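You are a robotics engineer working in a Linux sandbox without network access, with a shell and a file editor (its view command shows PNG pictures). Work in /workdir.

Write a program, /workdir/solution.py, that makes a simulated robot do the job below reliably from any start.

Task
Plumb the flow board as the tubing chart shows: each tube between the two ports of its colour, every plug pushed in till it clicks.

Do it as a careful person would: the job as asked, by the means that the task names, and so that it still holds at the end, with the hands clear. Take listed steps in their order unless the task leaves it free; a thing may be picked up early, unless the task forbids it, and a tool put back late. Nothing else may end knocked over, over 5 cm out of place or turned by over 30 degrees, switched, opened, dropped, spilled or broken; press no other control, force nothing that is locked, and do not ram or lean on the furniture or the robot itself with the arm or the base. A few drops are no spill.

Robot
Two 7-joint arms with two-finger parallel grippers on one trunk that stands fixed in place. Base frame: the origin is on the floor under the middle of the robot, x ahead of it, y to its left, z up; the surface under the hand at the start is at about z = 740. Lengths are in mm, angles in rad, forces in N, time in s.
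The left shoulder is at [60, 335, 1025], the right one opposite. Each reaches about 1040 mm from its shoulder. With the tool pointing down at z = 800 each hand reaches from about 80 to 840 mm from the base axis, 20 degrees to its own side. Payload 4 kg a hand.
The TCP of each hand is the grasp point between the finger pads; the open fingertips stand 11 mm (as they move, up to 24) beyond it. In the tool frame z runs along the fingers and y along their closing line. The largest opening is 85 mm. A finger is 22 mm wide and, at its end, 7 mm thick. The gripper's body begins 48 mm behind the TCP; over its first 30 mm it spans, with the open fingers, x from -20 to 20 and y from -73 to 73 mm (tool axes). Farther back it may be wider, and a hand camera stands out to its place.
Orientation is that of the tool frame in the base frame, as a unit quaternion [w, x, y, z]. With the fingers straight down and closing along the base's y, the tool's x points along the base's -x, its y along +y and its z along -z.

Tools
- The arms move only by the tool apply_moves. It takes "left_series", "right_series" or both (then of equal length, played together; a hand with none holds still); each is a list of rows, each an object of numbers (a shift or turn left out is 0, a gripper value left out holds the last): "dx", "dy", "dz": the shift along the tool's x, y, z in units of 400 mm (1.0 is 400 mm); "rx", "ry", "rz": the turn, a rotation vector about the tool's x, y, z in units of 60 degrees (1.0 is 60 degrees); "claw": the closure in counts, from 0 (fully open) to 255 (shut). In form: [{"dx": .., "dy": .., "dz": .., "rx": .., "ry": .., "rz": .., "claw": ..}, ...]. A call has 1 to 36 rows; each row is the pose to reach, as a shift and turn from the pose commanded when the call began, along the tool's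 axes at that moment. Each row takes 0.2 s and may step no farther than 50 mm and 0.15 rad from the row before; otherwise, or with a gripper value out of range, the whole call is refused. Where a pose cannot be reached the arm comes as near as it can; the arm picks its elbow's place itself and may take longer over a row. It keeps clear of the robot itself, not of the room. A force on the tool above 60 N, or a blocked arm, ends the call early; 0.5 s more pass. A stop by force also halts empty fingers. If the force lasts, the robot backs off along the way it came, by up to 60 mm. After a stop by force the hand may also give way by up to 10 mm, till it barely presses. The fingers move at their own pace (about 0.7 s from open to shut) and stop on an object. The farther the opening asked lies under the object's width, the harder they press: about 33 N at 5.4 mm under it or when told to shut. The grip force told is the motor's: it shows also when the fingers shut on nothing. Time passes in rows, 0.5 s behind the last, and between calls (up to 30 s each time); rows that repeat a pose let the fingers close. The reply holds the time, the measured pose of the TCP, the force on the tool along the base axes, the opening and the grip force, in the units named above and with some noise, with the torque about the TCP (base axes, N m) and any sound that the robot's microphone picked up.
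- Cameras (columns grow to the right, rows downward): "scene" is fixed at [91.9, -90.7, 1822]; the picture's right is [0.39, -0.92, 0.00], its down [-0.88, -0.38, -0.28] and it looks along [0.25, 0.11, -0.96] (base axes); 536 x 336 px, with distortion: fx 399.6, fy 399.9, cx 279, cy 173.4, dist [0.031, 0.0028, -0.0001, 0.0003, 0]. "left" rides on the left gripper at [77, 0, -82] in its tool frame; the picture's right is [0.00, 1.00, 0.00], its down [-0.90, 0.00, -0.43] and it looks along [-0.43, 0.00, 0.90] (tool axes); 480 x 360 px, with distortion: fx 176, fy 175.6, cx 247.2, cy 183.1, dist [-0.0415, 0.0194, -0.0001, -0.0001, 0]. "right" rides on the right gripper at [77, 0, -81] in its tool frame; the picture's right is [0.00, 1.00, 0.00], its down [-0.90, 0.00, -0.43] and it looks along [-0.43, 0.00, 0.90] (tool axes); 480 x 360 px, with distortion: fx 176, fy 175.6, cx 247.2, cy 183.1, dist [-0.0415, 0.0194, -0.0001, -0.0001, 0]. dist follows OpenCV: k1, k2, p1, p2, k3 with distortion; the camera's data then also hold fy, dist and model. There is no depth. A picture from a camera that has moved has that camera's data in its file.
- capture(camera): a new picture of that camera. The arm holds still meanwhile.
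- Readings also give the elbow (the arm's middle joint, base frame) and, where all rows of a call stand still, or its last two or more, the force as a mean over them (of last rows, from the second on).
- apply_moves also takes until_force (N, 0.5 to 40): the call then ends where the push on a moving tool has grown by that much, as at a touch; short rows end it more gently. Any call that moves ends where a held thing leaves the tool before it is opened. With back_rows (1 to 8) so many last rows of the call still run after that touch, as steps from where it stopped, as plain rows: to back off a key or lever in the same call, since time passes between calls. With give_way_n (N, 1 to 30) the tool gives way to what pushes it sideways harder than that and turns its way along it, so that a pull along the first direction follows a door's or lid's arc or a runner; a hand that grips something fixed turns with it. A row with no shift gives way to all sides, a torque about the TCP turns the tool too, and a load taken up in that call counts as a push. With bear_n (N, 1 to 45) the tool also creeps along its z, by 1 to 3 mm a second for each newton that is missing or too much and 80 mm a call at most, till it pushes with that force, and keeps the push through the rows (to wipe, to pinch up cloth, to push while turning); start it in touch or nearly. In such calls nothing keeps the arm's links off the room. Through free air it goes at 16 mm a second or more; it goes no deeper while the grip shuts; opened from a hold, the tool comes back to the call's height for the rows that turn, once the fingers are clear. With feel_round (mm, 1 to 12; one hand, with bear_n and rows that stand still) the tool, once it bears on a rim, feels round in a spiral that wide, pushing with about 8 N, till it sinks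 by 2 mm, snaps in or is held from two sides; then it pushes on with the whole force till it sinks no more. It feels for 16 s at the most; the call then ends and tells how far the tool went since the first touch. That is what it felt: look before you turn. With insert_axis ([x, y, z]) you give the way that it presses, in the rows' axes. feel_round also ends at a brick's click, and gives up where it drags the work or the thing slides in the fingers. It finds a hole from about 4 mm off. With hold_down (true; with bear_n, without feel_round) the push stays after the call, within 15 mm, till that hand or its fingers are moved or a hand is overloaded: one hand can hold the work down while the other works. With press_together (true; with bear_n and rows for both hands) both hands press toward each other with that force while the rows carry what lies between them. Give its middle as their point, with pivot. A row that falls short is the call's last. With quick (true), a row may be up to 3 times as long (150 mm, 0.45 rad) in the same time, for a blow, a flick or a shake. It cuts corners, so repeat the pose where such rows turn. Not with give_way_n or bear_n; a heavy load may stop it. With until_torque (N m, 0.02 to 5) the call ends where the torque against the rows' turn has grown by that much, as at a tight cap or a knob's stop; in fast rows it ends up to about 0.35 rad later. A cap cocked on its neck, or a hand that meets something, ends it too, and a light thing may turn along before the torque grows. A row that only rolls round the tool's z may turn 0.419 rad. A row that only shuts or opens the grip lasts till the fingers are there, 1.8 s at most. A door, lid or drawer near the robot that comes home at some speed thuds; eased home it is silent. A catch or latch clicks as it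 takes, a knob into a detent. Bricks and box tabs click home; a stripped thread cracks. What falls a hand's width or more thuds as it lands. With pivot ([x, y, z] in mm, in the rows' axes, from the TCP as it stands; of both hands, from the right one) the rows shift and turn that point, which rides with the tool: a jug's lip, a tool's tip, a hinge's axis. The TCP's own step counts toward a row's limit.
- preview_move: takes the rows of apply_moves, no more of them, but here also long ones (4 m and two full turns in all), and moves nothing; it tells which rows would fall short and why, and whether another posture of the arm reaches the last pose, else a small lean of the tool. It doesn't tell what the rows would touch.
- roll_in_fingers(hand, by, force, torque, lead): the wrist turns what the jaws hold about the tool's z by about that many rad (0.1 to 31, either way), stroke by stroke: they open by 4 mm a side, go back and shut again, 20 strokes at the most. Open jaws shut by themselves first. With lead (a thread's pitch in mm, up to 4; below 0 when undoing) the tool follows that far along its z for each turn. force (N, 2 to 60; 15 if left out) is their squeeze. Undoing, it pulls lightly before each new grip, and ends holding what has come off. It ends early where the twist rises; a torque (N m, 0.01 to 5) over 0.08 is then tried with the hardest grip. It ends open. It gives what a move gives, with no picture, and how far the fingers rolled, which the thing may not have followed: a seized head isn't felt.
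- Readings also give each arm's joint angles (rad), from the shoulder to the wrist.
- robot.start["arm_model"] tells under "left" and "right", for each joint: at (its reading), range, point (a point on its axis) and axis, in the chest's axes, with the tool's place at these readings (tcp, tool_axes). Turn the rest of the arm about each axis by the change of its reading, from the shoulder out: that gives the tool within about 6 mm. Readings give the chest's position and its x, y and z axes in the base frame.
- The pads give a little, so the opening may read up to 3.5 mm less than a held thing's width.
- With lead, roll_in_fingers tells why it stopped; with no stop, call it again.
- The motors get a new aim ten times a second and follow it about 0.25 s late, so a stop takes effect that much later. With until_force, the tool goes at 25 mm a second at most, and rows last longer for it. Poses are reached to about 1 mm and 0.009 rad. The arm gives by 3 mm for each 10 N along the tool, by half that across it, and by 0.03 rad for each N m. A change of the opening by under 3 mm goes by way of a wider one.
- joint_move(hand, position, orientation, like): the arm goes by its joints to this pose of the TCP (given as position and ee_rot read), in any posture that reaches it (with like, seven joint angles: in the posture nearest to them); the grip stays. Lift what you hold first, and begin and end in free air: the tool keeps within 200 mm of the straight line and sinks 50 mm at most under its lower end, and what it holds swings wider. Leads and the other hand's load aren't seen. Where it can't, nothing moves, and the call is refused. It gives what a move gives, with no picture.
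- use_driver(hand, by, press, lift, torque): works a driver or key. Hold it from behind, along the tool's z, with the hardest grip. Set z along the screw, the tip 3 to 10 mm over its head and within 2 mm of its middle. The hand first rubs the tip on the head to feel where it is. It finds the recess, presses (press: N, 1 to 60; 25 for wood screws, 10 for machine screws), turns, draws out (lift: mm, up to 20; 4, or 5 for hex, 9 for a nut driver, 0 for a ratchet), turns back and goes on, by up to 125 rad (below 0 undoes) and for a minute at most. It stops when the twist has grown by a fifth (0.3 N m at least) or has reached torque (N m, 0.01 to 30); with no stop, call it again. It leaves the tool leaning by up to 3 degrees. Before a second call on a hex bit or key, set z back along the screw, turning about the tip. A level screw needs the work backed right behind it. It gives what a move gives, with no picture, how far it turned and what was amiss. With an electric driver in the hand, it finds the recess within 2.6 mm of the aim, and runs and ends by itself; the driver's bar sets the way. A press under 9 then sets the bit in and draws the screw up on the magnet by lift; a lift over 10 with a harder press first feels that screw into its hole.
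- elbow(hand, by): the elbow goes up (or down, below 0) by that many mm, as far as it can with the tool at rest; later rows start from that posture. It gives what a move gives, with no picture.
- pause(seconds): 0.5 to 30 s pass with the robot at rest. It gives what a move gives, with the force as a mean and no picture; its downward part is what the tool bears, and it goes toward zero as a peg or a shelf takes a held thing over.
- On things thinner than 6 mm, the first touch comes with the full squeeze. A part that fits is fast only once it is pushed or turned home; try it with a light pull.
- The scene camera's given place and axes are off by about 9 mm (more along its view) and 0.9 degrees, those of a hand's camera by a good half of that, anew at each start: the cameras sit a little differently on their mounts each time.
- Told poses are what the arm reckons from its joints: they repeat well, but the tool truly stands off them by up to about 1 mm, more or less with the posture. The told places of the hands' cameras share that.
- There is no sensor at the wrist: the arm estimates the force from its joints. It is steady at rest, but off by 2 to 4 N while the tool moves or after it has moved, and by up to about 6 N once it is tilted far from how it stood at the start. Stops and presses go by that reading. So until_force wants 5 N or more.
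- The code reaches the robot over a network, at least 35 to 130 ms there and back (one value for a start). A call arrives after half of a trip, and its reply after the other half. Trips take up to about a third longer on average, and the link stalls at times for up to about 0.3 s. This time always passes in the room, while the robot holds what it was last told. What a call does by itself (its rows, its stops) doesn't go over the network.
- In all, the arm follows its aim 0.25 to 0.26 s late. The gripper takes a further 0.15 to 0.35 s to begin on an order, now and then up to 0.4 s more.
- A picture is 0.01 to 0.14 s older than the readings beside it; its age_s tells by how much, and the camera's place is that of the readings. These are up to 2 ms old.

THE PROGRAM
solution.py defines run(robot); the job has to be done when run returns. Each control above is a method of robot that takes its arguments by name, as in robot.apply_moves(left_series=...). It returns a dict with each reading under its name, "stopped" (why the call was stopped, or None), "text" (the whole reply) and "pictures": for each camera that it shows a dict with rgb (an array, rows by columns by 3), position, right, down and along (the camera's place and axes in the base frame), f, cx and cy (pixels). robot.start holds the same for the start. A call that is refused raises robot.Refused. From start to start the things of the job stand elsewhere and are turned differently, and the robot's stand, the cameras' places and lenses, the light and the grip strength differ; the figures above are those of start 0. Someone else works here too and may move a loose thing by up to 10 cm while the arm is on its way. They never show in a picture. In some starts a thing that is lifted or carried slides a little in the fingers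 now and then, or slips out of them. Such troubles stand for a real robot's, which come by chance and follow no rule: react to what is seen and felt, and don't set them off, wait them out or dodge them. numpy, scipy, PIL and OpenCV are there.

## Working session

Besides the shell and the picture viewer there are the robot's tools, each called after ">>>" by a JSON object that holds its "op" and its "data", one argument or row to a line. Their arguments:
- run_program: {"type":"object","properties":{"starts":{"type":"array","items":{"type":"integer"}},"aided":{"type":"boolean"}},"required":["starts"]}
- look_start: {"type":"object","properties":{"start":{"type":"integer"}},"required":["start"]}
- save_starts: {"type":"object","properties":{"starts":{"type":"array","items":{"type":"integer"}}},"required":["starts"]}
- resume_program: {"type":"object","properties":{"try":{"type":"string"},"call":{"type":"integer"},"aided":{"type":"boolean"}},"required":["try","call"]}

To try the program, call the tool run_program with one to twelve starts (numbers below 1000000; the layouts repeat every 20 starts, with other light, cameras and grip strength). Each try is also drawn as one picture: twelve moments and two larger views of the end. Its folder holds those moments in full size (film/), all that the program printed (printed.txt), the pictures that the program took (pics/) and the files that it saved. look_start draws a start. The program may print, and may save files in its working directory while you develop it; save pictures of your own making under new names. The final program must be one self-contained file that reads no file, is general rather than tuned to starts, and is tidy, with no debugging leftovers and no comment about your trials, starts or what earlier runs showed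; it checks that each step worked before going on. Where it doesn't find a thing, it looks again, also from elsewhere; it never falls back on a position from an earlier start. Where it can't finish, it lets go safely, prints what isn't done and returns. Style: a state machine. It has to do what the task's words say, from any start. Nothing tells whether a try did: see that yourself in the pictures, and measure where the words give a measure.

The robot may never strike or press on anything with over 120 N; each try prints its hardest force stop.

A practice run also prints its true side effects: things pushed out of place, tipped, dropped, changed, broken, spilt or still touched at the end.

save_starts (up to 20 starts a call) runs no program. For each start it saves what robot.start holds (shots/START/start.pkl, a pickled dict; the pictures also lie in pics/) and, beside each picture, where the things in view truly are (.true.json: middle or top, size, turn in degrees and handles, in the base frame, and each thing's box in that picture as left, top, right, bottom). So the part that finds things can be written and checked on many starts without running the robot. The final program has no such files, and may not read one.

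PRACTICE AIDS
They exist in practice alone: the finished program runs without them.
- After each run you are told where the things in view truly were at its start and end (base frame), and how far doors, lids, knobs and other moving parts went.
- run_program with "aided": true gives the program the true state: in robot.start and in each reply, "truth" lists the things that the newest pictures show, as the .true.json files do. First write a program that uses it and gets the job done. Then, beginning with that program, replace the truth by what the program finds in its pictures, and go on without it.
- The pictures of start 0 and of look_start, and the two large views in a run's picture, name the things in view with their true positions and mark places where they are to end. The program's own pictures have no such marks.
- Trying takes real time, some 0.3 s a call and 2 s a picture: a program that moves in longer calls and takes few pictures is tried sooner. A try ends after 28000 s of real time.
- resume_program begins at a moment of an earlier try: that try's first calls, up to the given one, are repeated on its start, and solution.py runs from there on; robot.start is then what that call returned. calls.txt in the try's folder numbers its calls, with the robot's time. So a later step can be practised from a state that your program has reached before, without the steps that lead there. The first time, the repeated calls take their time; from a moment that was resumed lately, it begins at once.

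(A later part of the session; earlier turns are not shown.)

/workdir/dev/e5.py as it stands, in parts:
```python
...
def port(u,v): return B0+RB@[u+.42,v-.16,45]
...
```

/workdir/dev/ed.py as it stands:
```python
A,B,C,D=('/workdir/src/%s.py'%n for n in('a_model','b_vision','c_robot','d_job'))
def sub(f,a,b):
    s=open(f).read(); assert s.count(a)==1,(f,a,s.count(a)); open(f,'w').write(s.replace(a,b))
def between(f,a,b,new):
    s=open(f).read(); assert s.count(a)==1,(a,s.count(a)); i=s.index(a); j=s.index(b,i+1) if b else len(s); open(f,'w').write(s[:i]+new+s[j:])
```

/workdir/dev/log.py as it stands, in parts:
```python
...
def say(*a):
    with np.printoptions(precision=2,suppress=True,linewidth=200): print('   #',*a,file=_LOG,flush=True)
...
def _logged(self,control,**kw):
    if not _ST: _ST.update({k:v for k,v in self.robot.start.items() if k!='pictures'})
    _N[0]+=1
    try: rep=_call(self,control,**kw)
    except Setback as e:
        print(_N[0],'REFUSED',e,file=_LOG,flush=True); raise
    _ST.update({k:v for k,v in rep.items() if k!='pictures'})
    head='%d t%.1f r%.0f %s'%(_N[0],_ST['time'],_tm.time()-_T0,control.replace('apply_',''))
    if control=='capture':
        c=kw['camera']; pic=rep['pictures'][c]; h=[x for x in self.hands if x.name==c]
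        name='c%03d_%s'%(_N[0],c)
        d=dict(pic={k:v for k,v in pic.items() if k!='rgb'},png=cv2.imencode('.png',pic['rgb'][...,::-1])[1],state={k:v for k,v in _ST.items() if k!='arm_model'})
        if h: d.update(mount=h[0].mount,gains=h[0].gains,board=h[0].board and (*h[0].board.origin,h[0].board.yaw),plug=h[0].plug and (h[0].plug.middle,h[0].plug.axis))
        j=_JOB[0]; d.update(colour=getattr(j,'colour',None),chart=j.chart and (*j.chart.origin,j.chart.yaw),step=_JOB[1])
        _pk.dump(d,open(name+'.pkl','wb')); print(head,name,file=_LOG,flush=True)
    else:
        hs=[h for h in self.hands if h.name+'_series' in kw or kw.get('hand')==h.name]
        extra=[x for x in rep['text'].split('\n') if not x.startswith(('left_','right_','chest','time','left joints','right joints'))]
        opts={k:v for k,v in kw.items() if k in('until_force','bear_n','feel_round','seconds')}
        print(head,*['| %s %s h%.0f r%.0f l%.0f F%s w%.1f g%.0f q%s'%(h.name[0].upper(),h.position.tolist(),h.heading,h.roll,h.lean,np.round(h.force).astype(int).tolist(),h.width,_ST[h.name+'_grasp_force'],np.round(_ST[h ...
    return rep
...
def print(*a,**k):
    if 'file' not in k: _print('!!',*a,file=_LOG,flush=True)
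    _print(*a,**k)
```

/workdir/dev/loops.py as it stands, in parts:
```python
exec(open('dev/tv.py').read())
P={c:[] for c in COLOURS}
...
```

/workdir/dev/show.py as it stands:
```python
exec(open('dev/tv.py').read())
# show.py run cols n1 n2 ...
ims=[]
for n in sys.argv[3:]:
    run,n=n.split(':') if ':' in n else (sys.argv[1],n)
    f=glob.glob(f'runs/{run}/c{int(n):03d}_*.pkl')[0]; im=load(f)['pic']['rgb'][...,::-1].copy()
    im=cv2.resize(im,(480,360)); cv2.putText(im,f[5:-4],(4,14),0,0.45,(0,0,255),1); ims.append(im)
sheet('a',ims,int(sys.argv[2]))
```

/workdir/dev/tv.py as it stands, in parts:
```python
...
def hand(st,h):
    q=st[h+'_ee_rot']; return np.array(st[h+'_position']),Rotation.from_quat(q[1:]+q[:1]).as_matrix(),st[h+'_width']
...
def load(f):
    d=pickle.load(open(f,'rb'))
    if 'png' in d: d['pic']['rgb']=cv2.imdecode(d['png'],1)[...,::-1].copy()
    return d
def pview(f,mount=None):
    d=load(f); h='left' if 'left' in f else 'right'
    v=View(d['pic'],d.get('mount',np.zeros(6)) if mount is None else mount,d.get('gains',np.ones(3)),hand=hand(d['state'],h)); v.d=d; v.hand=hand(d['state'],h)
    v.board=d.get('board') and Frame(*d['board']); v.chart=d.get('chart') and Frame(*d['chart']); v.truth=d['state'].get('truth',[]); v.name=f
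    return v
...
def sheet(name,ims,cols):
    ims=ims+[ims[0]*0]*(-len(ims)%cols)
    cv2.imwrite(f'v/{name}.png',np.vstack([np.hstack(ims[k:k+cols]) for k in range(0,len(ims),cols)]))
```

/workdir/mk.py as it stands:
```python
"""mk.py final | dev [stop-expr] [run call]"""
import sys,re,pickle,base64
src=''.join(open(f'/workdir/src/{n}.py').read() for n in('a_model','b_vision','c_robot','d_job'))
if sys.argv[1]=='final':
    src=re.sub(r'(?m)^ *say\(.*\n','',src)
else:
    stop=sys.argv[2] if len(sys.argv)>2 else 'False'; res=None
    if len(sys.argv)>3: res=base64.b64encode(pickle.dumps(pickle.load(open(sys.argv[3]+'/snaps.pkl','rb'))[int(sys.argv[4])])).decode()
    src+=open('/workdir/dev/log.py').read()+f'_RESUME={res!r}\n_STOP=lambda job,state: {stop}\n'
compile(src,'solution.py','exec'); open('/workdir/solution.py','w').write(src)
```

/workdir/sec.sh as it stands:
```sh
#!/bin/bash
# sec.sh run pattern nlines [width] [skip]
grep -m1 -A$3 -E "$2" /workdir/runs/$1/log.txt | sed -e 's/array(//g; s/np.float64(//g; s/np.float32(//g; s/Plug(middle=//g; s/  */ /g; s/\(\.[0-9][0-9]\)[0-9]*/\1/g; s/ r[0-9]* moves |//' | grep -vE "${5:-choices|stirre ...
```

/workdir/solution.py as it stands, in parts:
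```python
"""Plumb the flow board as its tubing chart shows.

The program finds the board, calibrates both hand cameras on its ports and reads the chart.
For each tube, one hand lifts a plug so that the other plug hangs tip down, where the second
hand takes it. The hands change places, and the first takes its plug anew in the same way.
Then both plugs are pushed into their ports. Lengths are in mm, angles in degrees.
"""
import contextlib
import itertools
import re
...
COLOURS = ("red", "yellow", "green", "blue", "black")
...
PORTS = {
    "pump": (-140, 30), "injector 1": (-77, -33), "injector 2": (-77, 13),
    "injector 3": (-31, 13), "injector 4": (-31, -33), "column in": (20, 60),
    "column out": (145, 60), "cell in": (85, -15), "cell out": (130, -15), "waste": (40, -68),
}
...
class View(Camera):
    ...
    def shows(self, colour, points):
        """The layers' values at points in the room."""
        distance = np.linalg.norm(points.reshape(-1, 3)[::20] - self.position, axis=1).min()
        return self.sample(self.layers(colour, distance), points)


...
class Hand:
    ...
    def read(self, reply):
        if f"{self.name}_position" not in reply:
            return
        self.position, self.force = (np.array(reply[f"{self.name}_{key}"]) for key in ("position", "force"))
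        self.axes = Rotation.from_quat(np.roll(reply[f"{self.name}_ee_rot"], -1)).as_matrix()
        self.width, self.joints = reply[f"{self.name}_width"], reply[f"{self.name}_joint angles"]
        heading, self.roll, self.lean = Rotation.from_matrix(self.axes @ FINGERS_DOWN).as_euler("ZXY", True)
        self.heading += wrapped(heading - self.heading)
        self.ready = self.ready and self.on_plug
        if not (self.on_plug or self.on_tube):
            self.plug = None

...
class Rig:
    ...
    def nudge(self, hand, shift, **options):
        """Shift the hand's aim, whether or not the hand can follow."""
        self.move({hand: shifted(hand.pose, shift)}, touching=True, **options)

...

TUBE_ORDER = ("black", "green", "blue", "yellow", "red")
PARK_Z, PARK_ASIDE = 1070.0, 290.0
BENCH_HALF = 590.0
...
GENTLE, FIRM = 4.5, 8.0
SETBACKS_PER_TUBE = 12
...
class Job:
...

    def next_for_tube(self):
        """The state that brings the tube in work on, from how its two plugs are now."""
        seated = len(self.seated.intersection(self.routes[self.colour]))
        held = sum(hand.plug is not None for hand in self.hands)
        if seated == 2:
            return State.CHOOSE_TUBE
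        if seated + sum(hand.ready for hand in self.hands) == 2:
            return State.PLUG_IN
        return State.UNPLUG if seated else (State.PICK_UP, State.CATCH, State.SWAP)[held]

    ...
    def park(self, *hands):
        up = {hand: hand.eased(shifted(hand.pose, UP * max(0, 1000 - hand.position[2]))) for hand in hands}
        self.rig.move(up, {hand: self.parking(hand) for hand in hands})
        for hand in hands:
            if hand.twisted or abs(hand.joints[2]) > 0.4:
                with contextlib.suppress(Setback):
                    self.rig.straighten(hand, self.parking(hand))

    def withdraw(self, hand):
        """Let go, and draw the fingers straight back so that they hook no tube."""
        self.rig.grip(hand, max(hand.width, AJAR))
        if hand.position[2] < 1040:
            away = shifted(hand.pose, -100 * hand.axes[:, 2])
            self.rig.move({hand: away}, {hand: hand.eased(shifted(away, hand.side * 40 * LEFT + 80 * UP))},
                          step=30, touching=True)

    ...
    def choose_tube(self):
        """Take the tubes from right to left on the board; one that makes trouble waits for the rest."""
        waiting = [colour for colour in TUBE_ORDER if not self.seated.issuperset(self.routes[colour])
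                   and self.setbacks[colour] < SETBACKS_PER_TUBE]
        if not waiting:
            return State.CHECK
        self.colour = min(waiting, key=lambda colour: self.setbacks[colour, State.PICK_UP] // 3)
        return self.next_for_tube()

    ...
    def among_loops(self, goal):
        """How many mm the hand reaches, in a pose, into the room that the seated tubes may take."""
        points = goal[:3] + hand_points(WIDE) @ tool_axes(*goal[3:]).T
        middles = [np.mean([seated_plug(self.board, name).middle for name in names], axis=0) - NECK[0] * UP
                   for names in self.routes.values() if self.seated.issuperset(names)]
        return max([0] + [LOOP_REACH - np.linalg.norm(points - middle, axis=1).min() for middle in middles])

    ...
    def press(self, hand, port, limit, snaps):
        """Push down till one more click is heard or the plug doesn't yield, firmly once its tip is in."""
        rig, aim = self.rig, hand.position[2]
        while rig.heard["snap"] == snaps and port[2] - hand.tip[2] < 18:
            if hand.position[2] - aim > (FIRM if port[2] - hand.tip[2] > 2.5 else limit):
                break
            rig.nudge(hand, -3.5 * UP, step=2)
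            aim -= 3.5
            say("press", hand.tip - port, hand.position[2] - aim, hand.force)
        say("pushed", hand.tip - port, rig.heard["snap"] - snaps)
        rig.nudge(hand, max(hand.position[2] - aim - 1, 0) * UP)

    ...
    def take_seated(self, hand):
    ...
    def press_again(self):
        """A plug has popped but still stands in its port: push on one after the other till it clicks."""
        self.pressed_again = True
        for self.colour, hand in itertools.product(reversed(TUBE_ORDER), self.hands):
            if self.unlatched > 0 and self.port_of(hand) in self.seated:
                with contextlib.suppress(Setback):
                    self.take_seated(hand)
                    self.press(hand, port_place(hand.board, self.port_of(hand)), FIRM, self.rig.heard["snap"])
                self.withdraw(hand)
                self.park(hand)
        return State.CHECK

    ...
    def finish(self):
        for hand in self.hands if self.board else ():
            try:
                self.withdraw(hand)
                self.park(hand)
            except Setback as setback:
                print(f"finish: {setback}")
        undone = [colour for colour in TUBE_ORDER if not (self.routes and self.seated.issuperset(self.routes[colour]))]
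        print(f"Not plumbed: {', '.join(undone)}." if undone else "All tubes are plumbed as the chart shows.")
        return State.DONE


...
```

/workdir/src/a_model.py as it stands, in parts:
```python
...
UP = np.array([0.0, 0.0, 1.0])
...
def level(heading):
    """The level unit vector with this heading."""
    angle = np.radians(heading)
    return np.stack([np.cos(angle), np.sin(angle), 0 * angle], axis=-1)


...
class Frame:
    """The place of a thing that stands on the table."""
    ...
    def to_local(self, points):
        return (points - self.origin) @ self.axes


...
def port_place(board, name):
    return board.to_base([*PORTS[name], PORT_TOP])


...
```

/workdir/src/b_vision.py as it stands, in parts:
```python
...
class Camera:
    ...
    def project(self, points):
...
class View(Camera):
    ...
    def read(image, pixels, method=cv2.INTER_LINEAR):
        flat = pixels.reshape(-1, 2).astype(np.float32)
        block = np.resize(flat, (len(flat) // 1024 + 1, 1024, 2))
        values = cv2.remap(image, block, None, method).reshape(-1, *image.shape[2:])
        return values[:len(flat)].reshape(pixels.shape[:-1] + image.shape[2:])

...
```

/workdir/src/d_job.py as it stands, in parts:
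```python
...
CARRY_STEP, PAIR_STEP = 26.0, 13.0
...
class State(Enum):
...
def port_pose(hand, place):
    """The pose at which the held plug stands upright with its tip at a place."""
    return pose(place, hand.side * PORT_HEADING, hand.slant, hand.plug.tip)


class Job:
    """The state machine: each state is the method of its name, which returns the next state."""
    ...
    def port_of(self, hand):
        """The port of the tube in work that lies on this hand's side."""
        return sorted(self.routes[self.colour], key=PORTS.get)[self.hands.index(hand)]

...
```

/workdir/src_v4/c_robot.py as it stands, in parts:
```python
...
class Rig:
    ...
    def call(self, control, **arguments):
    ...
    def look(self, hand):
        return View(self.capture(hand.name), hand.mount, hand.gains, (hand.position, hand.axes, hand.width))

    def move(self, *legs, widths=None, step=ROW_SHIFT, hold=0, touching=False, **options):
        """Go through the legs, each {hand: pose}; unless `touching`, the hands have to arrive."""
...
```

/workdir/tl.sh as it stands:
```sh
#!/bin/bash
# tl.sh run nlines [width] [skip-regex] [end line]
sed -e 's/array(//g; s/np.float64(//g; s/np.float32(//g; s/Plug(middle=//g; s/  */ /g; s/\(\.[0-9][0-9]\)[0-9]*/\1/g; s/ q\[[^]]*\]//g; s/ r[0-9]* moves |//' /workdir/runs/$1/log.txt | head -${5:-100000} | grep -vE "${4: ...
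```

```bash
cd /workdir && cat > dev/zoom.py <<'E'
exec(open('dev/tv.py').read())
ims=[]
for a in sys.argv[1:]:
    run,n,name=a.split(':'); f=glob.glob(f'runs/{run}/c{int(n):03d}_*.pkl')[0]; v=pview(f)
    c=v.project(port_place(v.board,name.replace('_',' '))); sc=4; r=50
    M=np.array([[sc,0,(r-c[0])*sc],[0,sc,(r*1.1-c[1])*sc]])
    im=cv2.warpAffine(np.clip(v.rgb*170/np.percentile(v.rgb,80),0,255).astype(np.uint8)[...,::-1].copy(),M,(2*r*sc,2*r*sc),flags=cv2.INTER_CUBIC)[::-1,::-1].copy()
    cv2.putText(im,a,(4,14),0,0.45,(0,0,255)); ims.append(im)
sheet('a',ims,3)
E
python dev/zoom.py 026_start38:311:injector_2 026_start38:333:injector_2 026_start38:344:injector_2 026_start30:303:injector_1 026_start30:315:injector_1 2>&1 | tail -1 ; grep -E "capture" runs/026_start30/log.txt | awk '$1>300 && $1<340' 
```

```text
IndexError: list index out of range
303 t510.3 r910 capture c303_right
313 t519.7 r932 capture c313_right
323 t538.0 r971 capture c323_right
336 t559.0 r1012 capture c336_left
```

View /workdir/v/a.png

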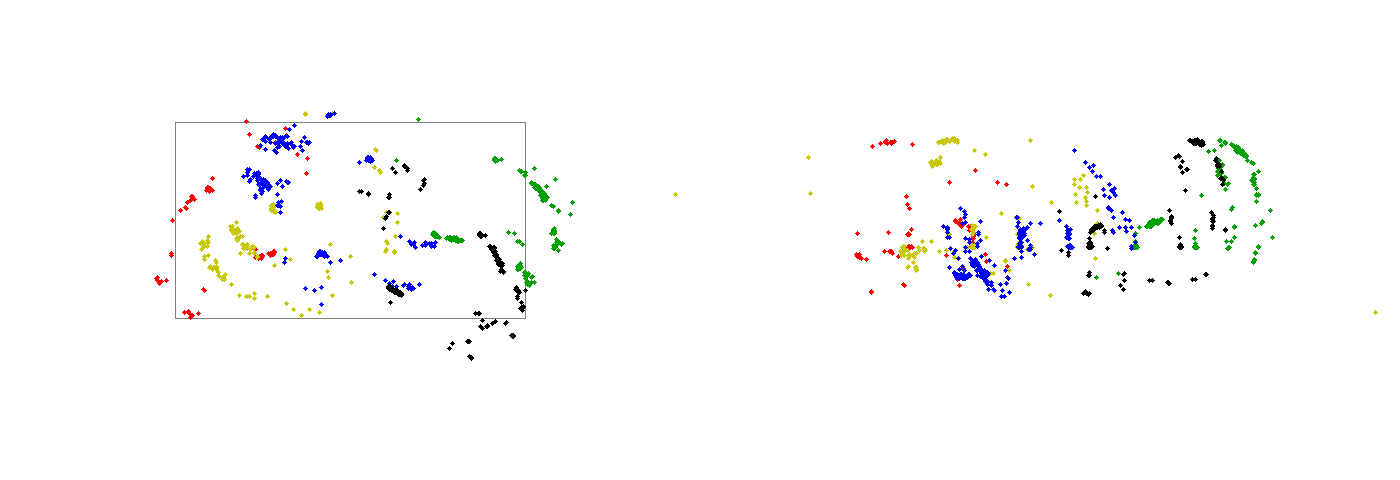

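```bash
cd /workdir && python dev/zoom.py 026_start38:311:injector_2 026_start38:333:injector_2 026_start38:344:injector_2 026_start30:303:injector_1 026_start30:313:injector_1 026_start30:323:injector_1
```

```text
(no output)
```

View /workdir/v/a.png

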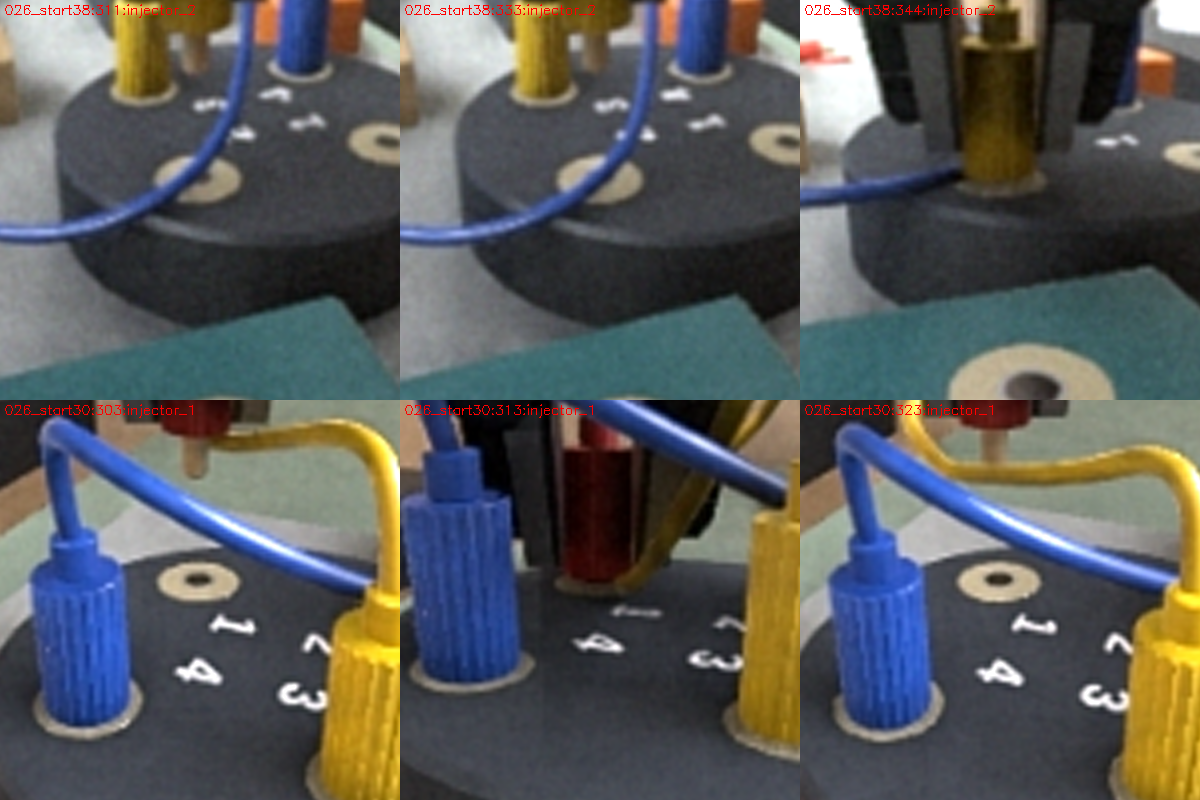

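```bash
cd /workdir && cat > dev/loops2.py <<'E'
exec(open('dev/tv.py').read())
col=sys.argv[1]
for no in sys.argv[2:]:
  for r in sorted(glob.glob(f'runs/{no}_*')):
    out=[];last=None;on=False
    for f in sorted(glob.glob(r+'/c*.pkl')):
        d=pickle.load(open(f,'rb'))
        if not d.get('board'): continue
        b=Frame(*d['board'])
        T=d['state'].get('truth',[])
        if d['colour']==col and d['step']=='PLUG_IN': on=True
        if not on or d['step'] not in('PLUG_IN','PICK_UP','CHECK'): continue
        for t in T:
            if t['name']==col+' tube':
                p=b.to_local(np.array(t['centre'])).round().astype(int)
                if last is None or np.abs(p-last).max()>4: out.append('%s%s%s(%d,%d,%d)'%(d['step'][:2].lower(),d['colour'][0].upper(),f[-8] if 'left' in f else 'r',*p)); last=p
    print(r[5:],' '.join(out))
E
python dev/loops2.py blue 024 026; python dev/loops2.py yellow 026
```

```text
024_start13 plBr(-61,71,188) plBl(-31,45,138) piYl(-51,38,98) plYl(-48,37,72)
024_start14 plBr(-63,89,175) plBl(-47,27,89) piYl(-46,31,70) piRl(-45,36,68) piRr(-5,25,68)
024_start20 plBr(-60,68,189) plBl(-36,38,143) piYl(-54,36,97) plYl(-52,35,71)
024_start21 plBr(-73,79,145) plBl(-32,23,96) piYl(-30,29,75) plYr(-33,30,70) plYl(-27,31,68)
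024_start22 plBr(-67,95,155) plBl(-44,27,87) piYl(-45,33,71) plYl(-42,36,66)
024_start23 plBr(-61,85,153) plBl(-21,49,106) piYl(-30,43,83) piRl(-29,42,74) plRl(-30,40,81)
024_start24 plBr(-57,97,177) plBl(-47,31,93) piYl(-45,36,70) piRl(-43,38,65)
024_start26 plBr(-57,16,176) plBl(25,-16,131) piYl(21,-19,119) plYr(27,-20,111) plYl(31,-19,102) plRl(36,-20,92)
024_start27 plBr(-67,88,153) plBl(-43,29,91) piYl(-41,33,70)
024_start33 plBr(-60,73,188) plBl(-31,45,136) piYl(-50,38,95) plYl(-47,38,72)
024_start34 plBr(-62,87,180) plBl(-47,27,92) piYl(-45,30,71)
024_start35 plBr(-62,18,175) plBl(22,-15,132) piYl(17,-17,120) plYl(26,-19,106) plRl(33,-20,95)
026_start14 plBr(-64,91,172) plBl(-47,28,88) plBl(-45,31,72)
026_start28 plBr(-70,25,132) plBr(-73,26,121) plBl(2,-19,78) piYl(5,-17,62)
026_start29 plBr(-60,73,187) plBl(-34,46,135) piYl(-50,39,94) plYl(-50,39,80) piRl(-48,39,73)
026_start30 plBr(-68,86,130) plBl(-43,33,100) piYl(-40,34,72) plYl(-33,37,60)
026_start31 plBr(-61,88,180) plBl(-47,33,94) piYl(-47,34,73) plYl(-44,34,67)
026_start36 plBr(-60,71,190) plBl(-28,45,139) piYl(-50,37,98) plYr(-50,37,78) plYl(-46,37,71)
026_start37 plBr(-63,28,177) plBl(18,-8,142) piYl(11,-13,129) plYl(29,-19,104) plRl(35,-19,91)
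026_start38 plBr(-70,101,144) plBr(-74,96,121) plBl(-41,34,84) piYl(-41,40,69) plYr(-36,40,63) plYl(-39,33,64) plYl(-37,38,63)
026_start39 plBr(-60,83,185) plBl(-34,47,130) piYl(-49,39,89) plYr(-46,35,76) plYl(-48,37,71)
026_start45 plBr(-67,93,129) plBl(-43,35,99) piYl(-40,35,71) plYl(-35,35,61)
026_start52 plBr(-72,28,133) plBl(4,-19,79) piYl(5,-17,62)
026_start54 plBr(-61,85,180) plBl(-42,38,110) piYl(-46,34,80) plYl(-44,33,71)
026_start14 plYr(-100,-23,166) plYl(-27,-25,123) plYl(-32,-26,111) plRr(-30,-29,94) plRl(-29,-20,66)
026_start28 plYr(-112,-4,183) plYl(-58,-6,152) piRl(-77,-5,131) plRr(-97,-16,91) plRl(-93,-17,80)
026_start29 plYr(-95,-2,185) plYl(-22,-2,141) piRl(-33,-5,131) plRr(-28,-16,99) plRl(-26,-17,78)
026_start30 plYr(-112,-8,185) plYl(-57,-8,152) piRl(-76,-7,131) plRr(-94,-19,84) plRr(-91,-15,69) plRr(-88,-25,82)
026_start31 plYr(-114,1,183) plYl(-61,-7,151) piRl(-80,-6,130) plRr(-98,-17,93) plRl(-95,-18,80)
026_start36 plYr(-112,-8,184) plYr(-109,-6,169) plYl(-59,-10,152) plYl(-73,-10,137) piRl(-77,-9,131) plRr(-87,-27,88)
026_start37 plYr(-113,5,184) plYl(-59,-2,153) plYl(-73,-1,139) piRl(-76,-3,133) plRr(-95,-14,96) plRl(-91,-15,74)
026_start38 plYr(-114,-7,183) plYr(-111,-6,169) plYr(-113,-1,192) plYr(-107,0,170) plYr(-104,-24,171) plYl(-40,-32,127) plYl(-48,-35,109) plYl(-41,-33,126) plYl(-48,-36,108) plRr(-47,-38,85) plRl(-48,-36,71)
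026_start39 plYr(-91,6,184) plYl(-14,3,134) piRl(-23,1,126) plRr(-14,2,116) plRl(-15,-1,111)
026_start45 plYr(-114,0,184) plYl(-58,-8,150) piRl(-78,-6,130) plRr(-96,-16,93) plRl(-95,-17,79)
026_start52 plYr(-113,3,185) plYl(-59,-5,153) piRl(-79,-4,132) plRr(-96,-15,93) plRl(-94,-18,82)
026_start54 plYr(-108,-16,173) plYl(-49,-24,133) piRl(-56,-21,122) plRr(-63,-29,110) plRl(-62,-31,80)
```

```bash
cd /workdir && cp -r src src_v5 && python - <<'E'
import pickle
print([ (k,v['state']) for k,v in pickle.load(open('runs/026_start38/snaps.pkl','rb')).items() if 290<k<340])
print([ (k,v['state']) for k,v in pickle.load(open('runs/026_start30/snaps.pkl','rb')).items() if 290<k<340])
E
cat > dev/x_sweep.py <<'E'

def _exp(self):
    rig=self.rig; hand=self.hands[0]; name=self.port_of(hand); port=port_place(hand.board,name)
    def at(out,h,up): return {hand: port_pose(hand, port+out*level(h)+up*UP)}
    rig.move(at(0,0,70),at(0,0,25),step=PAIR_STEP,hold=1); rig.look(hand)
    for h,wait in ((135,0),(135,6),(-45,0),(-45,6)):
        rig.move(at(-16,h,25),at(-16,h,1.5),at(24,h,1.5),step=8,touching=True,until_force=12)
        if wait: rig.call("pause",seconds=wait)
        rig.look(hand)
        rig.move(at(0,h,8),at(0,h,25),step=8,touching=True,hold=2); rig.look(hand)
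    return State.DONE
Job.plug_in=_exp
E
```

```text
[(295, 'PLUG_IN'), (309, 'PLUG_IN'), (328, 'RECOVER'), (331, 'PLUG_IN')]
[(300, 'PLUG_IN'), (320, 'PLUG_IN'), (334, 'PLUG_IN')]
```

```bash
cd /workdir && python mk.py dev False runs/026_start38 331 && cat dev/x_sweep.py >> solution.py
```

```text
(no output)
```

>>> {"op": "resume_program", "data": {
  "try": "runs/026_start38",
  "call": 331,
  "aided": true
}}

```text
start 38: the program ran to its end; ended at 618 s after 20 calls; force stops 0; side effects: flow yellow tube a is still touched; picture: runs/027_start38/film.png
truly, at the start (base frame, mm): red tube middle [495.0, -244.0, 745.0]; red tube plug middle [399.0, -225.0, 747.0], turned 98.0 degrees; red tube plug middle [409.0, -290.0, 747.0], turned 100.0 degrees; yellow tube middle [523.0, -237.0, 743.0]; yellow tube plug middle [538.0, -80.0, 747.0], turned -8.0 degrees; yellow tube plug middle [507.0, -394.0, 747.0], turned -6.0 degrees; blue tube middle [454.0, -367.0, 742.0]; blue tube plug middle [362.0, -339.0, 747.0], turned 94.0 degrees; blue tube plug middle [369.0, -405.0, 747.0], turned 95.0 degrees; green tube middle [417.0, 403.0, 743.0]; green tube plug middle [323.0, 430.0, 747.0], turned 91.0 degrees; green tube plug middle [327.0, 364.0, 747.0], turned 91.0 degrees; black tube middle [484.0, 310.0, 743.0]; black tube plug middle [391.0, 280.0, 747.0], turned 125.0 degrees; black tube plug middle [431.0, 228.0, 747.0], turned 126.0 degrees; flow board middle [390.0, 3.0, 762.0], turned -92.0 degrees
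truly, at the end (base frame, mm): red tube middle [495.0, -246.0, 743.0]; red tube plug middle [399.0, -224.0, 747.0], turned -81.0 degrees; red tube plug middle [409.0, -290.0, 747.0], turned -79.0 degrees; yellow tube middle [359.0, 46.0, 866.0]; yellow tube plug middle [407.0, 80.0, 830.0], turned 71.0 degrees; yellow tube plug middle [404.0, 34.0, 795.0], turned -69.0 degrees; blue tube middle [427.0, 41.0, 804.0]; blue tube plug middle [358.0, 35.0, 795.0], turned 65.0 degrees; blue tube plug middle [449.0, -19.0, 795.0], turned -71.0 degrees; green tube middle [402.0, -141.0, 874.0]; green tube plug middle [373.0, -81.0, 795.0], turned 70.0 degrees; green tube plug middle [446.0, -143.0, 795.0], turned -93.0 degrees; black tube middle [352.0, -94.0, 879.0]; black tube plug middle [321.0, -35.0, 795.0], turned 71.0 degrees; black tube plug middle [372.0, -126.0, 795.0], turned -75.0 degrees; flow board middle [390.0, 3.0, 762.0], turned -92.0 degrees
```

```bash
cd /workdir && ./tl.sh 027_start38 20 150; python dev/zoom.py $(ls runs/027_start38/c*.pkl | sed 's/.*\/c\([0-9]*\)_.*/027_start38:\1:injector_2/'); python -c "
import cv2; im=cv2.imread('v/a.png'); cv2.imwrite('v/a.png',cv2.resize(im,None,fx=0.7,fy=0.7,interpolation=cv2.INTER_AREA))"
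```

```text
== PLUG_IN yellow after call 331
332 t579.6 L [409.3, 89.6, 849.0] h70 r-0 l40 F[0, 5, 0] w13.6 g26 
334 t583.4 L [392.2, 107.2, 825.9] h70 r-0 l40 F[2, 0, -4] w13.6 g26 {'until_force': 12} 
336 t585.8 L [410.0, 90.0, 849.3] h70 r0 l41 F[1, 3, -4] w13.6 g26 
338 t589.6 L [391.2, 107.0, 825.8] h70 r-0 l40 F[3, 2, -3] w13.6 g26 {'until_force': 12} 
341 t598.5 L [409.3, 90.6, 849.1] h70 r-0 l40 F[2, 3, -5] w13.6 g25 
343 t602.3 L [426.0, 72.9, 825.6] h70 r-0 l40 F[1, 5, -2] w13.6 g26 {'until_force': 12} 
345 t604.7 L [409.4, 89.5, 848.9] h70 r0 l41 F[3, 4, -5] w13.6 g26 
347 t608.6 L [425.6, 73.3, 825.8] h70 r-0 l40 F[0, 3, -4] w13.6 g25 {'until_force': 12} 
350 t617.5 L [409.8, 89.7, 849.2] h70 r-0 l40 F[3, 4, -6] w13.6 g26 
```

View /workdir/v/a.png

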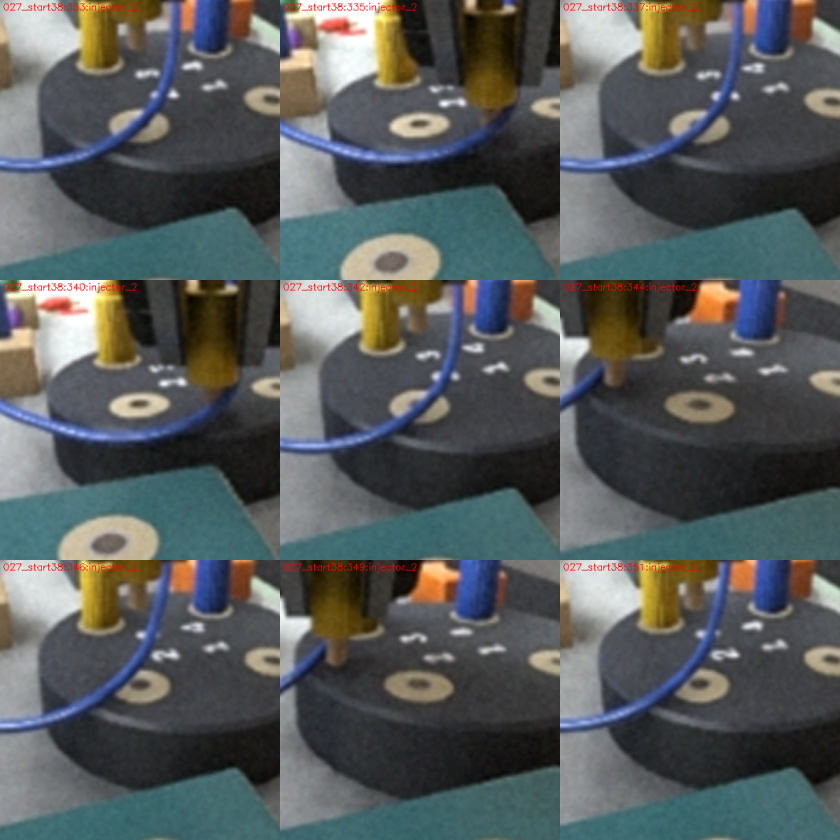

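```bash
cd /workdir && cat > dev/jumps.py <<'E'
import pickle,glob,sys,numpy as np
for no in sys.argv[1:]:
  for r in sorted(glob.glob(f'runs/{no}_*')):
    last={}
    for f in sorted(glob.glob(r+'/c*.pkl')):
        d=pickle.load(open(f,'rb')); st=d['state']
        busy=min(st['left_width'],st['right_width'])<40 or d['step'] in('CATCH','PLUG_IN','UNPLUG')
        for t in st.get('truth',[]):
            n=t['name']
            if n.endswith('plug'): continue
            c=np.array(t['centre']); key=(d['step'] if d['colour'] else 'PICK_UP',d['colour'] or 'black')
            if n in last and np.linalg.norm(c-last[n][0])>6 and (not n.endswith('tube') or (c[2]<750 and not busy and not last[n][1] and key==last[n][2])):
                print(f[5:-4],d['step'],d['colour'],n,last[n][0],c)
            last[n]=(c,busy,key)
E
python dev/jumps.py 020 021 022 024 026
```

```text
021_start0/c270_left PICK_UP red red tube [ 437. -281.  743.] [ 437. -272.  743.]
024_start14/c283_right PICK_UP red flow board [360. -62. 762.] [342. -93. 762.]
024_start21/c262_left PICK_UP yellow yellow tube [ 577. -278.  744.] [ 575. -269.  744.]
024_start34/c301_left CATCH red tubing chart [646. -66. 873.] [642. -60. 873.]
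```

```bash
cd /workdir && python - <<'E'
import pickle,glob
for f in sorted(glob.glob('runs/024_start34/c*.pkl')):
    d=pickle.load(open(f,'rb'))
    n=int(f.split('/c')[1][:3])
    if 190<n<305: print(n,d['step'],d['colour'],[(t['centre'],t['yaw']) for t in d['state']['truth'] if 'chart' in t['name']])
E
./sec.sh 024_start34 "== PICK_UP red" 28 200
```

```text
193 PLUG_IN blue [([646.0, -66.0, 873.0], -92.0)]
206 PICK_UP yellow []
207 PICK_UP yellow []
209 PICK_UP yellow [([646.0, -66.0, 873.0], -92.0)]
213 PICK_UP yellow []
218 PICK_UP yellow []
222 CATCH yellow [([646.0, -66.0, 873.0], -92.0)]
224 CATCH yellow [([646.0, -66.0, 873.0], -92.0)]
226 CATCH yellow [([646.0, -66.0, 873.0], -92.0)]
228 CATCH yellow [([646.0, -66.0, 873.0], -92.0)]
230 CATCH yellow [([646.0, -66.0, 873.0], -92.0)]
232 CATCH yellow []
234 CATCH yellow []
237 CATCH yellow []
245 CATCH yellow [([646.0, -66.0, 873.0], -92.0)]
247 CATCH yellow [([646.0, -66.0, 873.0], -92.0)]
249 CATCH yellow [([646.0, -66.0, 873.0], -92.0)]
251 CATCH yellow []
253 CATCH yellow []
256 CATCH yellow []
259 PLUG_IN yellow []
271 PLUG_IN yellow [([646.0, -66.0, 873.0], -92.0)]
286 PICK_UP red []
287 PICK_UP red []
289 PICK_UP red []
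293 PICK_UP red []
298 PICK_UP red []
301 CATCH red [([642.0, -60.0, 873.0], -94.0)]
303 CATCH red [([642.0, -60.0, 873.0], -94.0)]
== PICK_UP red after call 282
283 t474.8 L [411.8, 209.1, 1070.4] h0 r0 l0 F[0, -1, 0] w29.6 g0 q[0.5, 0.2, 0.2, 1.6, -0.0, 1.4, -0.3] | R [433.0, -356.0, 1070.8] h0 r0 l-0 F[0, 0, -2] w29.6 g0 q[0.3, 0.2, 0.4, 1.6, -0.1, 1.4, 0.2
284 t477.0 r588 joint_move | R [432.4, -356.5, 1069.6] h-0 r-0 l0 F[-1, 2, -1] w29.6 g0 q[-0.1, 0.2, -0.0, 1.6, 0.0, 1.4, 0.1] 
285 t478.6 L [411.9, 209.9, 1069.5] h-0 r-0 l-0 F[0, -2, 1] w85.2 g0 q[0.5, 0.1, 0.2, 1.6, -0.0, 1.4, -0.3] | R [432.3, -355.7, 1070.5] h0 r0 l-0 F[0, 2, -2] w85.2 g0 q[-0.1, 0.2, -0.0, 1.6, 0.0, 1.4,
286 t478.6 r590 capture c286_left
287 t478.6 r590 capture c287_right
288 t486.3 R [352.5, -336.7, 917.6] h-70 r-0 l0 F[0, 3, -2] w60.4 g0 q[0.0, 0.2, 0.1, 2.2, -0.0, 0.8, -1.2] 
289 t486.3 r599 capture c289_right
290 t486.3 r602 preview_move | R [352.5, -336.7, 917.6] h-70 r-0 l0 F[0, 3, -2] w60.4 g0 q[0.0, 0.2, 0.1, 2.2, -0.0, 0.8, -1.2] ['every row is in reach']
291 t493.8 R [264.4, -337.7, 830.7] h-188 r-0 l-41 F[1, 3, 0] w60.4 g0 q[0.3, 0.8, 0.6, 2.0, -0.3, 1.2, -2.8] 
292 t494.8 R [252.6, -338.8, 820.1] h-188 r0 l-48 F[0, 4, -1] w60.4 g0 q[0.3, 0.9, 0.6, 2.0, -0.3, 1.3, -2.7] 
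293 t494.8 r605 capture c293_right
 # fit [ 234.23, -335.59, 746.79]), axis=[-0.99, 0.13, 0.01]), score=0.88)) (1, -48) 0
 # propped [ 234.19, -335.6 , 746.44]), axis=[-0.99, 0.13, -0.07]), score=0.90))
294 t497.1 R [251.6, -337.9, 795.5] h-187 r-0 l-48 F[1, 3, -2] w23.2 g0 q[0.3, 0.9, 0.6, 2.0, -0.3, 1.2, -2.7] 
295 t498.8 R [251.6, -337.8, 764.7] h-187 r-0 l-48 F[0, 3, -1] w23.2 g0 q[0.3, 1.0, 0.5, 2.0, -0.4, 1.2, -2.7] {'until_force': 10} 
296 t500.2 R [251.6, -337.9, 764.9] h-188 r-0 l-48 F[0, 3, -1] w13.6 g25 q[0.3, 1.0, 0.5, 2.0, -0.4, 1.2, -2.7] 
 # held [-1.25, -0. , 24.7 ]), axis=[ 0.68, -0. , 0.73]), score=0.0) True
297 t504.8 R [437.2, -345.2, 1086.2] h-130 r-0 l-0 F[-1, 3, -4] w13.6 g26 q[0.4, 0.2, 0.6, 1.6, -0.1, 1.4, -2.1] ['heard: thud']
298 t504.8 r615 capture c298_right
== CATCH red after call 298
```

```bash
cd /workdir && for f in runs/02[0-6]_*/log.txt; do awk -v f=$f '/^==/{s=$2" "$3} /thud/{print substr(f,6,12), s, $1, $6,$7,$8,$9,$10}' $f; done; ./tl.sh 024_start34 22 180 "choices|stirred|pause|press" $(grep -n "== PICK_UP red" runs/024_start34/log.txt | cut -d: -f1); ./sec.sh 024_start34 "== CATCH red" 4 200; python dev/show.py 024_start34 2 207 287 289 298
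```

```text
021_start0/l PICK_UP red 261 R [407.0, -231.5, 923.2] h-176
022_start3/l PUT_DOWN black 58 L [334.0, 216.6, 1001.5] h90
024_start21/ PICK_UP yellow 253 R [542.4, -150.3, 931.8] h106
024_start34/ PICK_UP red 297 R [437.2, -345.2, 1086.2] h-130
267 t449.5 R [377.2, -40.2, 813.8] h-70 r0 l39 F[3, 2, 2] w14.0 g26 
268 t451.3 R [377.2, -40.3, 813.7] h-70 r0 l39 F[2, 1, 0] w29.6 g0 
269 t453.5 R [398.1, -139.9, 970.7] h-70 r-0 l39 F[1, 3, 0] w29.6 g0 
== PLUG_IN yellow after call 269
270 t457.6 L [379.3, 25.6, 849.2] h70 r-0 l42 F[1, 0, 1] w14.0 g26 
271 t457.6 r567 capture c271_left
 # 176.0
272 t459.6 L [379.1, 25.9, 826.7] h70 r0 l41 F[0, 1, 1] w14.0 g26 {'until_force': 12} 
273 t460.5 L [378.4, 24.9, 826.9] h70 r-0 l42 F[0, 0, 0] w14.0 g26 {'until_force': 12} 
 # above [-0.46 -0.67 3.21]
274 t461.5 L [379.2, 25.2, 823.5] h70 r-0 l41 F[1, 0, -2] w14.0 g25 
275 t462.5 L [378.8, 25.0, 821.0] h70 r-0 l41 F[0, 0, 3] w14.0 g26 
276 t463.5 L [378.9, 25.0, 819.2] h70 r-0 l41 F[0, 0, 6] w14.0 g26 
277 t464.4 L [379.0, 25.1, 817.7] h70 r-0 l42 F[0, 0, 12] w14.0 g26 
278 t465.4 L [378.9, 25.3, 816.2] h70 r-0 l42 F[0, 2, 15] w14.0 g26 
279 t466.4 L [378.9, 25.2, 813.4] h70 r-0 l42 F[-2, 3, 18] w14.0 g25 ['heard: snap']
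 # pushed [ 0.07 -0.57 -10.24] 1
280 t467.2 L [378.9, 25.0, 813.5] h70 r-0 l41 F[0, 0, 5] w14.0 g26 
281 t468.4 L [379.0, 25.1, 812.9] h70 r-0 l41 F[1, 1, 4] w29.6 g0 
282 t471.1 L [401.1, 126.4, 967.6] h70 r-0 l41 F[0, 1, -2] w29.6 g0 
== CHOOSE_TUBE yellow after call 282
== PICK_UP red after call 282
== CATCH red after call 298
299 t509.5 R [404.8, -98.8, 1262.3] h-90 r-0 l16 F[-1, 0, -2] w14.0 g25 q[0.6, 0.2, 0.3, 1.0, -0.3, 1.9, -2.0] 
300 t513.0 L [450.6, 15.7, 1017.8] h55 r-0 l40 F[1, 1, 0] w85.2 g0 q[0.4, 0.6, 0.2, 1.4, -0.8, 1.5, -1.0] 
301 t513.0 r627 capture c301_left
```

View /workdir/v/a.png

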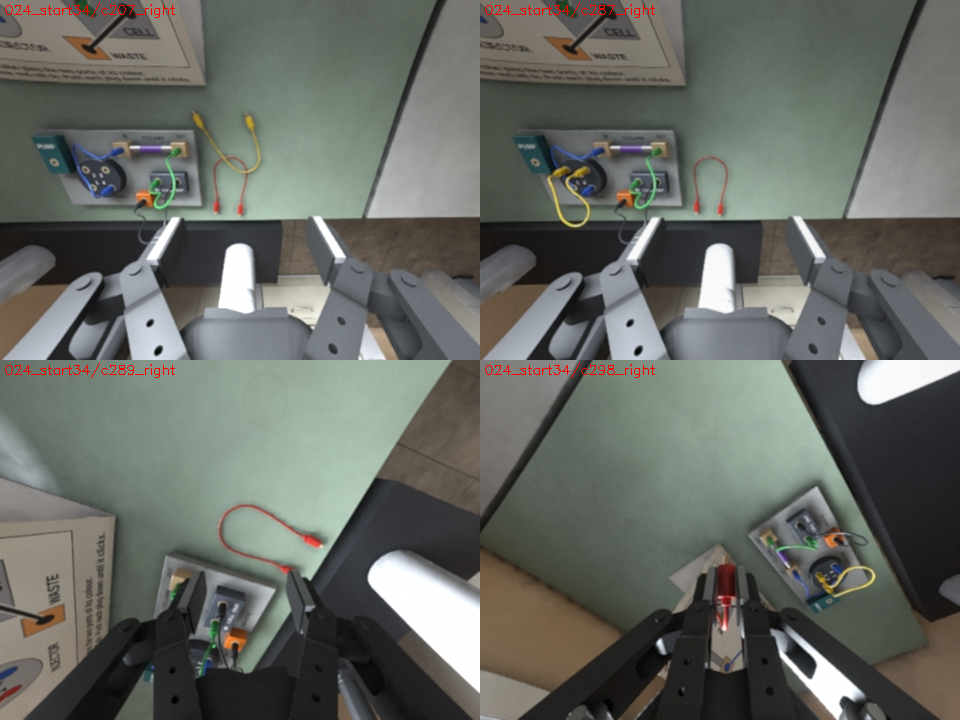

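```bash
cd /workdir && grep -ohE "heard: [^']*" runs/*/log.txt | sort | uniq -c; for f in runs/0[12]*/log.txt; do awk -v f=$f '/^==/{s=$2" "$3} /pop/{print substr(f,6,12), s, $1, $6,$7,$8,$9,$10}' $f; done
```

```text
      7 heard: pop
    544 heard: snap
      5 heard: thud
021_start16/ UNPLUG black 125 R [438.6, -248.0, 833.3] h-70
021_start2/l UNPLUG black 144 R [417.9, -205.0, 833.9] h-70
022_start16/ UNPLUG black 125 R [438.5, -247.3, 833.1] h-70
024_start14/ PICK_UP red 281 R [264.0, -336.8, 830.3] h-187
025_start14/ UNPLUG green 350 L [317.7, -165.8, 833.9] h70
026_start36/ UNPLUG black 127 R [437.2, -248.1, 833.3] h-70
```

```bash
cd /workdir && python - <<'E'
exec(open('dev/ed.py').read())
between(A,'"""Plumb the flow','import contextlib','''"""Plumb the flow board as its tubing chart shows.

The program finds the board, calibrates both hand cameras on its ports and reads the chart.
For each tube, one hand lifts a plug so that the other plug hangs tip down, where the second
hand takes it. If the first hand's hold doesn't suit for pushing, the hands change roles and
it takes its plug anew in the same way. Then both plugs are pushed into their ports till they
click. At the end the cameras check every port. Lengths are in mm, angles in degrees.
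"""
''')
sub(D,'''TUBE_ORDER = ("black", "green", "blue", "yellow", "red")
''','')
sub(D,'''        """Take the tubes from right to left on the board; one that makes trouble waits for the rest."""
        waiting = [colour for colour in TUBE_ORDER if not self.seated.issuperset(self.routes[colour])
                   and self.setbacks[colour] < SETBACKS_PER_TUBE]
        if not waiting:
            return State.CHECK
''','''        """Work from the board's near right to its far left; a tube that can't be got waits for the rest."""
        waiting = [colour for colour in COLOURS
                   if not self.plumbed(colour) and self.setbacks[colour] < SETBACKS_PER_TUBE]
        if not waiting:
            return State.CHECK
        waiting.sort(key=lambda colour: sum(v - u for u, v in map(PORTS.get, self.routes[colour])))
''')
sub(D,'''    def next_for_tube(self):''','''    def plumbed(self, colour):
        return bool(self.routes) and self.seated.issuperset(self.routes[colour])

    def next_for_tube(self):''')
sub(D,'''                   for names in self.routes.values() if self.seated.issuperset(names)]''','''                   for colour, names in self.routes.items() if self.plumbed(colour)]''')
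sub(D,"itertools.product(reversed(TUBE_ORDER), self.hands)","itertools.product(COLOURS, self.hands)")
sub(D,"[colour for colour in TUBE_ORDER if not (self.routes and self.seated.issuperset(self.routes[colour]))]","[colour for colour in COLOURS if not self.plumbed(colour)]")
sub(D,'''        say("pushed", hand.tip - port, rig.heard["snap"] - snaps)
''','''        if hand.position[2] - aim < GENTLE:  # the click comes a little before the plug is right down
            rig.nudge(hand, -2.5 * UP)
            aim -= 2.5
        say("pushed", hand.tip - port, rig.heard["snap"] - snaps)
''')
sub(C,'''        self.position, self.force = (np.array(reply[f"{self.name}_{key}"]) for key in ("position", "force"))
''','''        self.position = np.array(reply[f"{self.name}_position"])
''')
sub(D,", hand.position[2] - aim, hand.force)",", hand.position[2] - aim)")
sub('dev/log.py',"np.round(h.force)","np.round(_ST[h.name+'_force'])")
import pickle
print([ (k,v['state']) for k,v in pickle.load(open('runs/026_start31/snaps.pkl','rb')).items() if 290<k])
E
python mk.py final; awk 'length>120{print FILENAME": "FNR": "length}' solution.py
cat > dev/unused.py <<'E'
import ast,re,collections
s=open('/workdir/solution.py').read(); t=ast.parse(s)
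loads=collections.Counter(); stores=set()
for n in ast.walk(t):
    if isinstance(n,ast.Name): (stores.add(n.id) if isinstance(n.ctx,ast.Store) else loads.update([n.id]))
    if isinstance(n,ast.Attribute): (stores.add(n.attr) if isinstance(n.ctx,ast.Store) else loads.update([n.attr]))
    if isinstance(n,(ast.FunctionDef,ast.ClassDef)): stores.add(n.name)
    if isinstance(n,ast.arg): stores.add(n.arg)
    if isinstance(n,ast.alias): stores.add(n.asname or n.name)
    if isinstance(n,ast.ExceptHandler) and n.name: stores.add(n.name)
print('unused',sorted(x for x in stores if not loads[x]))
import builtins
print('undefined',sorted({n.id for n in ast.walk(t) if isinstance(n,ast.Name)}-stores-set(dir(builtins))))
for f in ast.walk(t):
    if isinstance(f,ast.FunctionDef):
        st={n.id for n in ast.walk(f) if isinstance(n,ast.Name) and isinstance(n.ctx,ast.Store)}|{a.arg for a in f.args.args}
        ld={n.id for n in ast.walk(f) if isinstance(n,ast.Name) and isinstance(n.ctx,ast.Load)}
        if st-ld-{'_','self'}: print(f.name,st-ld-{'_','self'})
E
python dev/unused.py
```

```text
[(294, 'PLUG_IN'), (307, 'PLUG_IN'), (319, 'CHECK'), (323, 'FINISH')]
unused ['_', 'catch', 'check', 'choose_tube', 'find_board', 'finish', 'pick_up', 'plug_in', 'press_again', 'put_down', 'recover', 'run', 'seek_board', 'swap', 'unplug']
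undefined []
```

```bash
cd /workdir && cat > dev/x_pop.py <<'E'

_chk=Job.check; _once=[]
def _exp(self):
    if not _once:
        _once.append(1); rig=self.rig; hand=self.hands[1]; self.colour='black'
        self.park(*self.hands); self.take_seated(hand)
        for _ in range(12):
            if rig.heard['pop']: break
            rig.nudge(hand,1.5*UP)
        self.withdraw(hand); self.park(hand)
    return _chk(self)
Job.check=_exp
E
python mk.py dev False runs/026_start31 319 && cat dev/x_pop.py >> solution.py
```

```text
(no output)
```

>>> {"op": "resume_program", "data": {
  "try": "runs/026_start31",
  "call": 319,
  "aided": true
}}

```text
start 31: the program ran to its end; ended at 668 s after 88 calls; force stops 0; side effects: none; picture: runs/028_start31/film.png
truly, at the start (base frame, mm): red tube middle [403.0, -228.0, 743.0]; red tube plug middle [307.0, -206.0, 747.0], turned 95.0 degrees; red tube plug middle [316.0, -272.0, 747.0], turned 95.0 degrees; yellow tube middle [512.0, -303.0, 743.0]; yellow tube plug middle [511.0, -145.0, 747.0], turned -3.0 degrees; yellow tube plug middle [506.0, -460.0, 747.0], turned -8.0 degrees; blue tube middle [432.0, -382.0, 743.0]; blue tube plug middle [336.0, -359.0, 747.0], turned 95.0 degrees; blue tube plug middle [345.0, -425.0, 747.0], turned 93.0 degrees; green tube middle [456.0, 338.0, 743.0]; green tube plug middle [373.0, 389.0, 747.0], turned 76.0 degrees; green tube plug middle [359.0, 324.0, 747.0], turned 76.0 degrees; black tube middle [379.0, 225.0, 743.0]; black tube plug middle [291.0, 267.0, 747.0], turned 83.0 degrees; black tube plug middle [284.0, 201.0, 747.0], turned 83.0 degrees; flow board middle [365.0, -4.0, 762.0], turned -88.0 degrees
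truly, at the end (base frame, mm): red tube middle [361.0, 123.0, 866.0]; red tube plug middle [391.0, 137.0, 795.0], turned 91.0 degrees; red tube plug middle [330.0, 72.0, 795.0], turned -70.0 degrees; yellow tube middle [345.0, 90.0, 822.0]; yellow tube plug middle [376.0, 73.0, 795.0], turned 43.0 degrees; yellow tube plug middle [378.0, 27.0, 795.0], turned -45.0 degrees; blue tube middle [401.0, 39.0, 806.0]; blue tube plug middle [331.0, 26.0, 795.0], turned 87.0 degrees; blue tube plug middle [426.0, -22.0, 795.0], turned -72.0 degrees; green tube middle [371.0, -162.0, 815.0]; green tube plug middle [353.0, -90.0, 795.0], turned 71.0 degrees; green tube plug middle [429.0, -147.0, 795.0], turned -95.0 degrees; black tube middle [318.0, -114.0, 876.0]; black tube plug middle [298.0, -46.0, 795.0], turned 72.0 degrees; black tube plug middle [354.0, -135.0, 795.0], turned -96.0 degrees; flow board middle [365.0, -4.0, 762.0], turned -88.0 degrees
check: no plug is to be seen in cell out
All tubes are plumbed as the chart shows.
```

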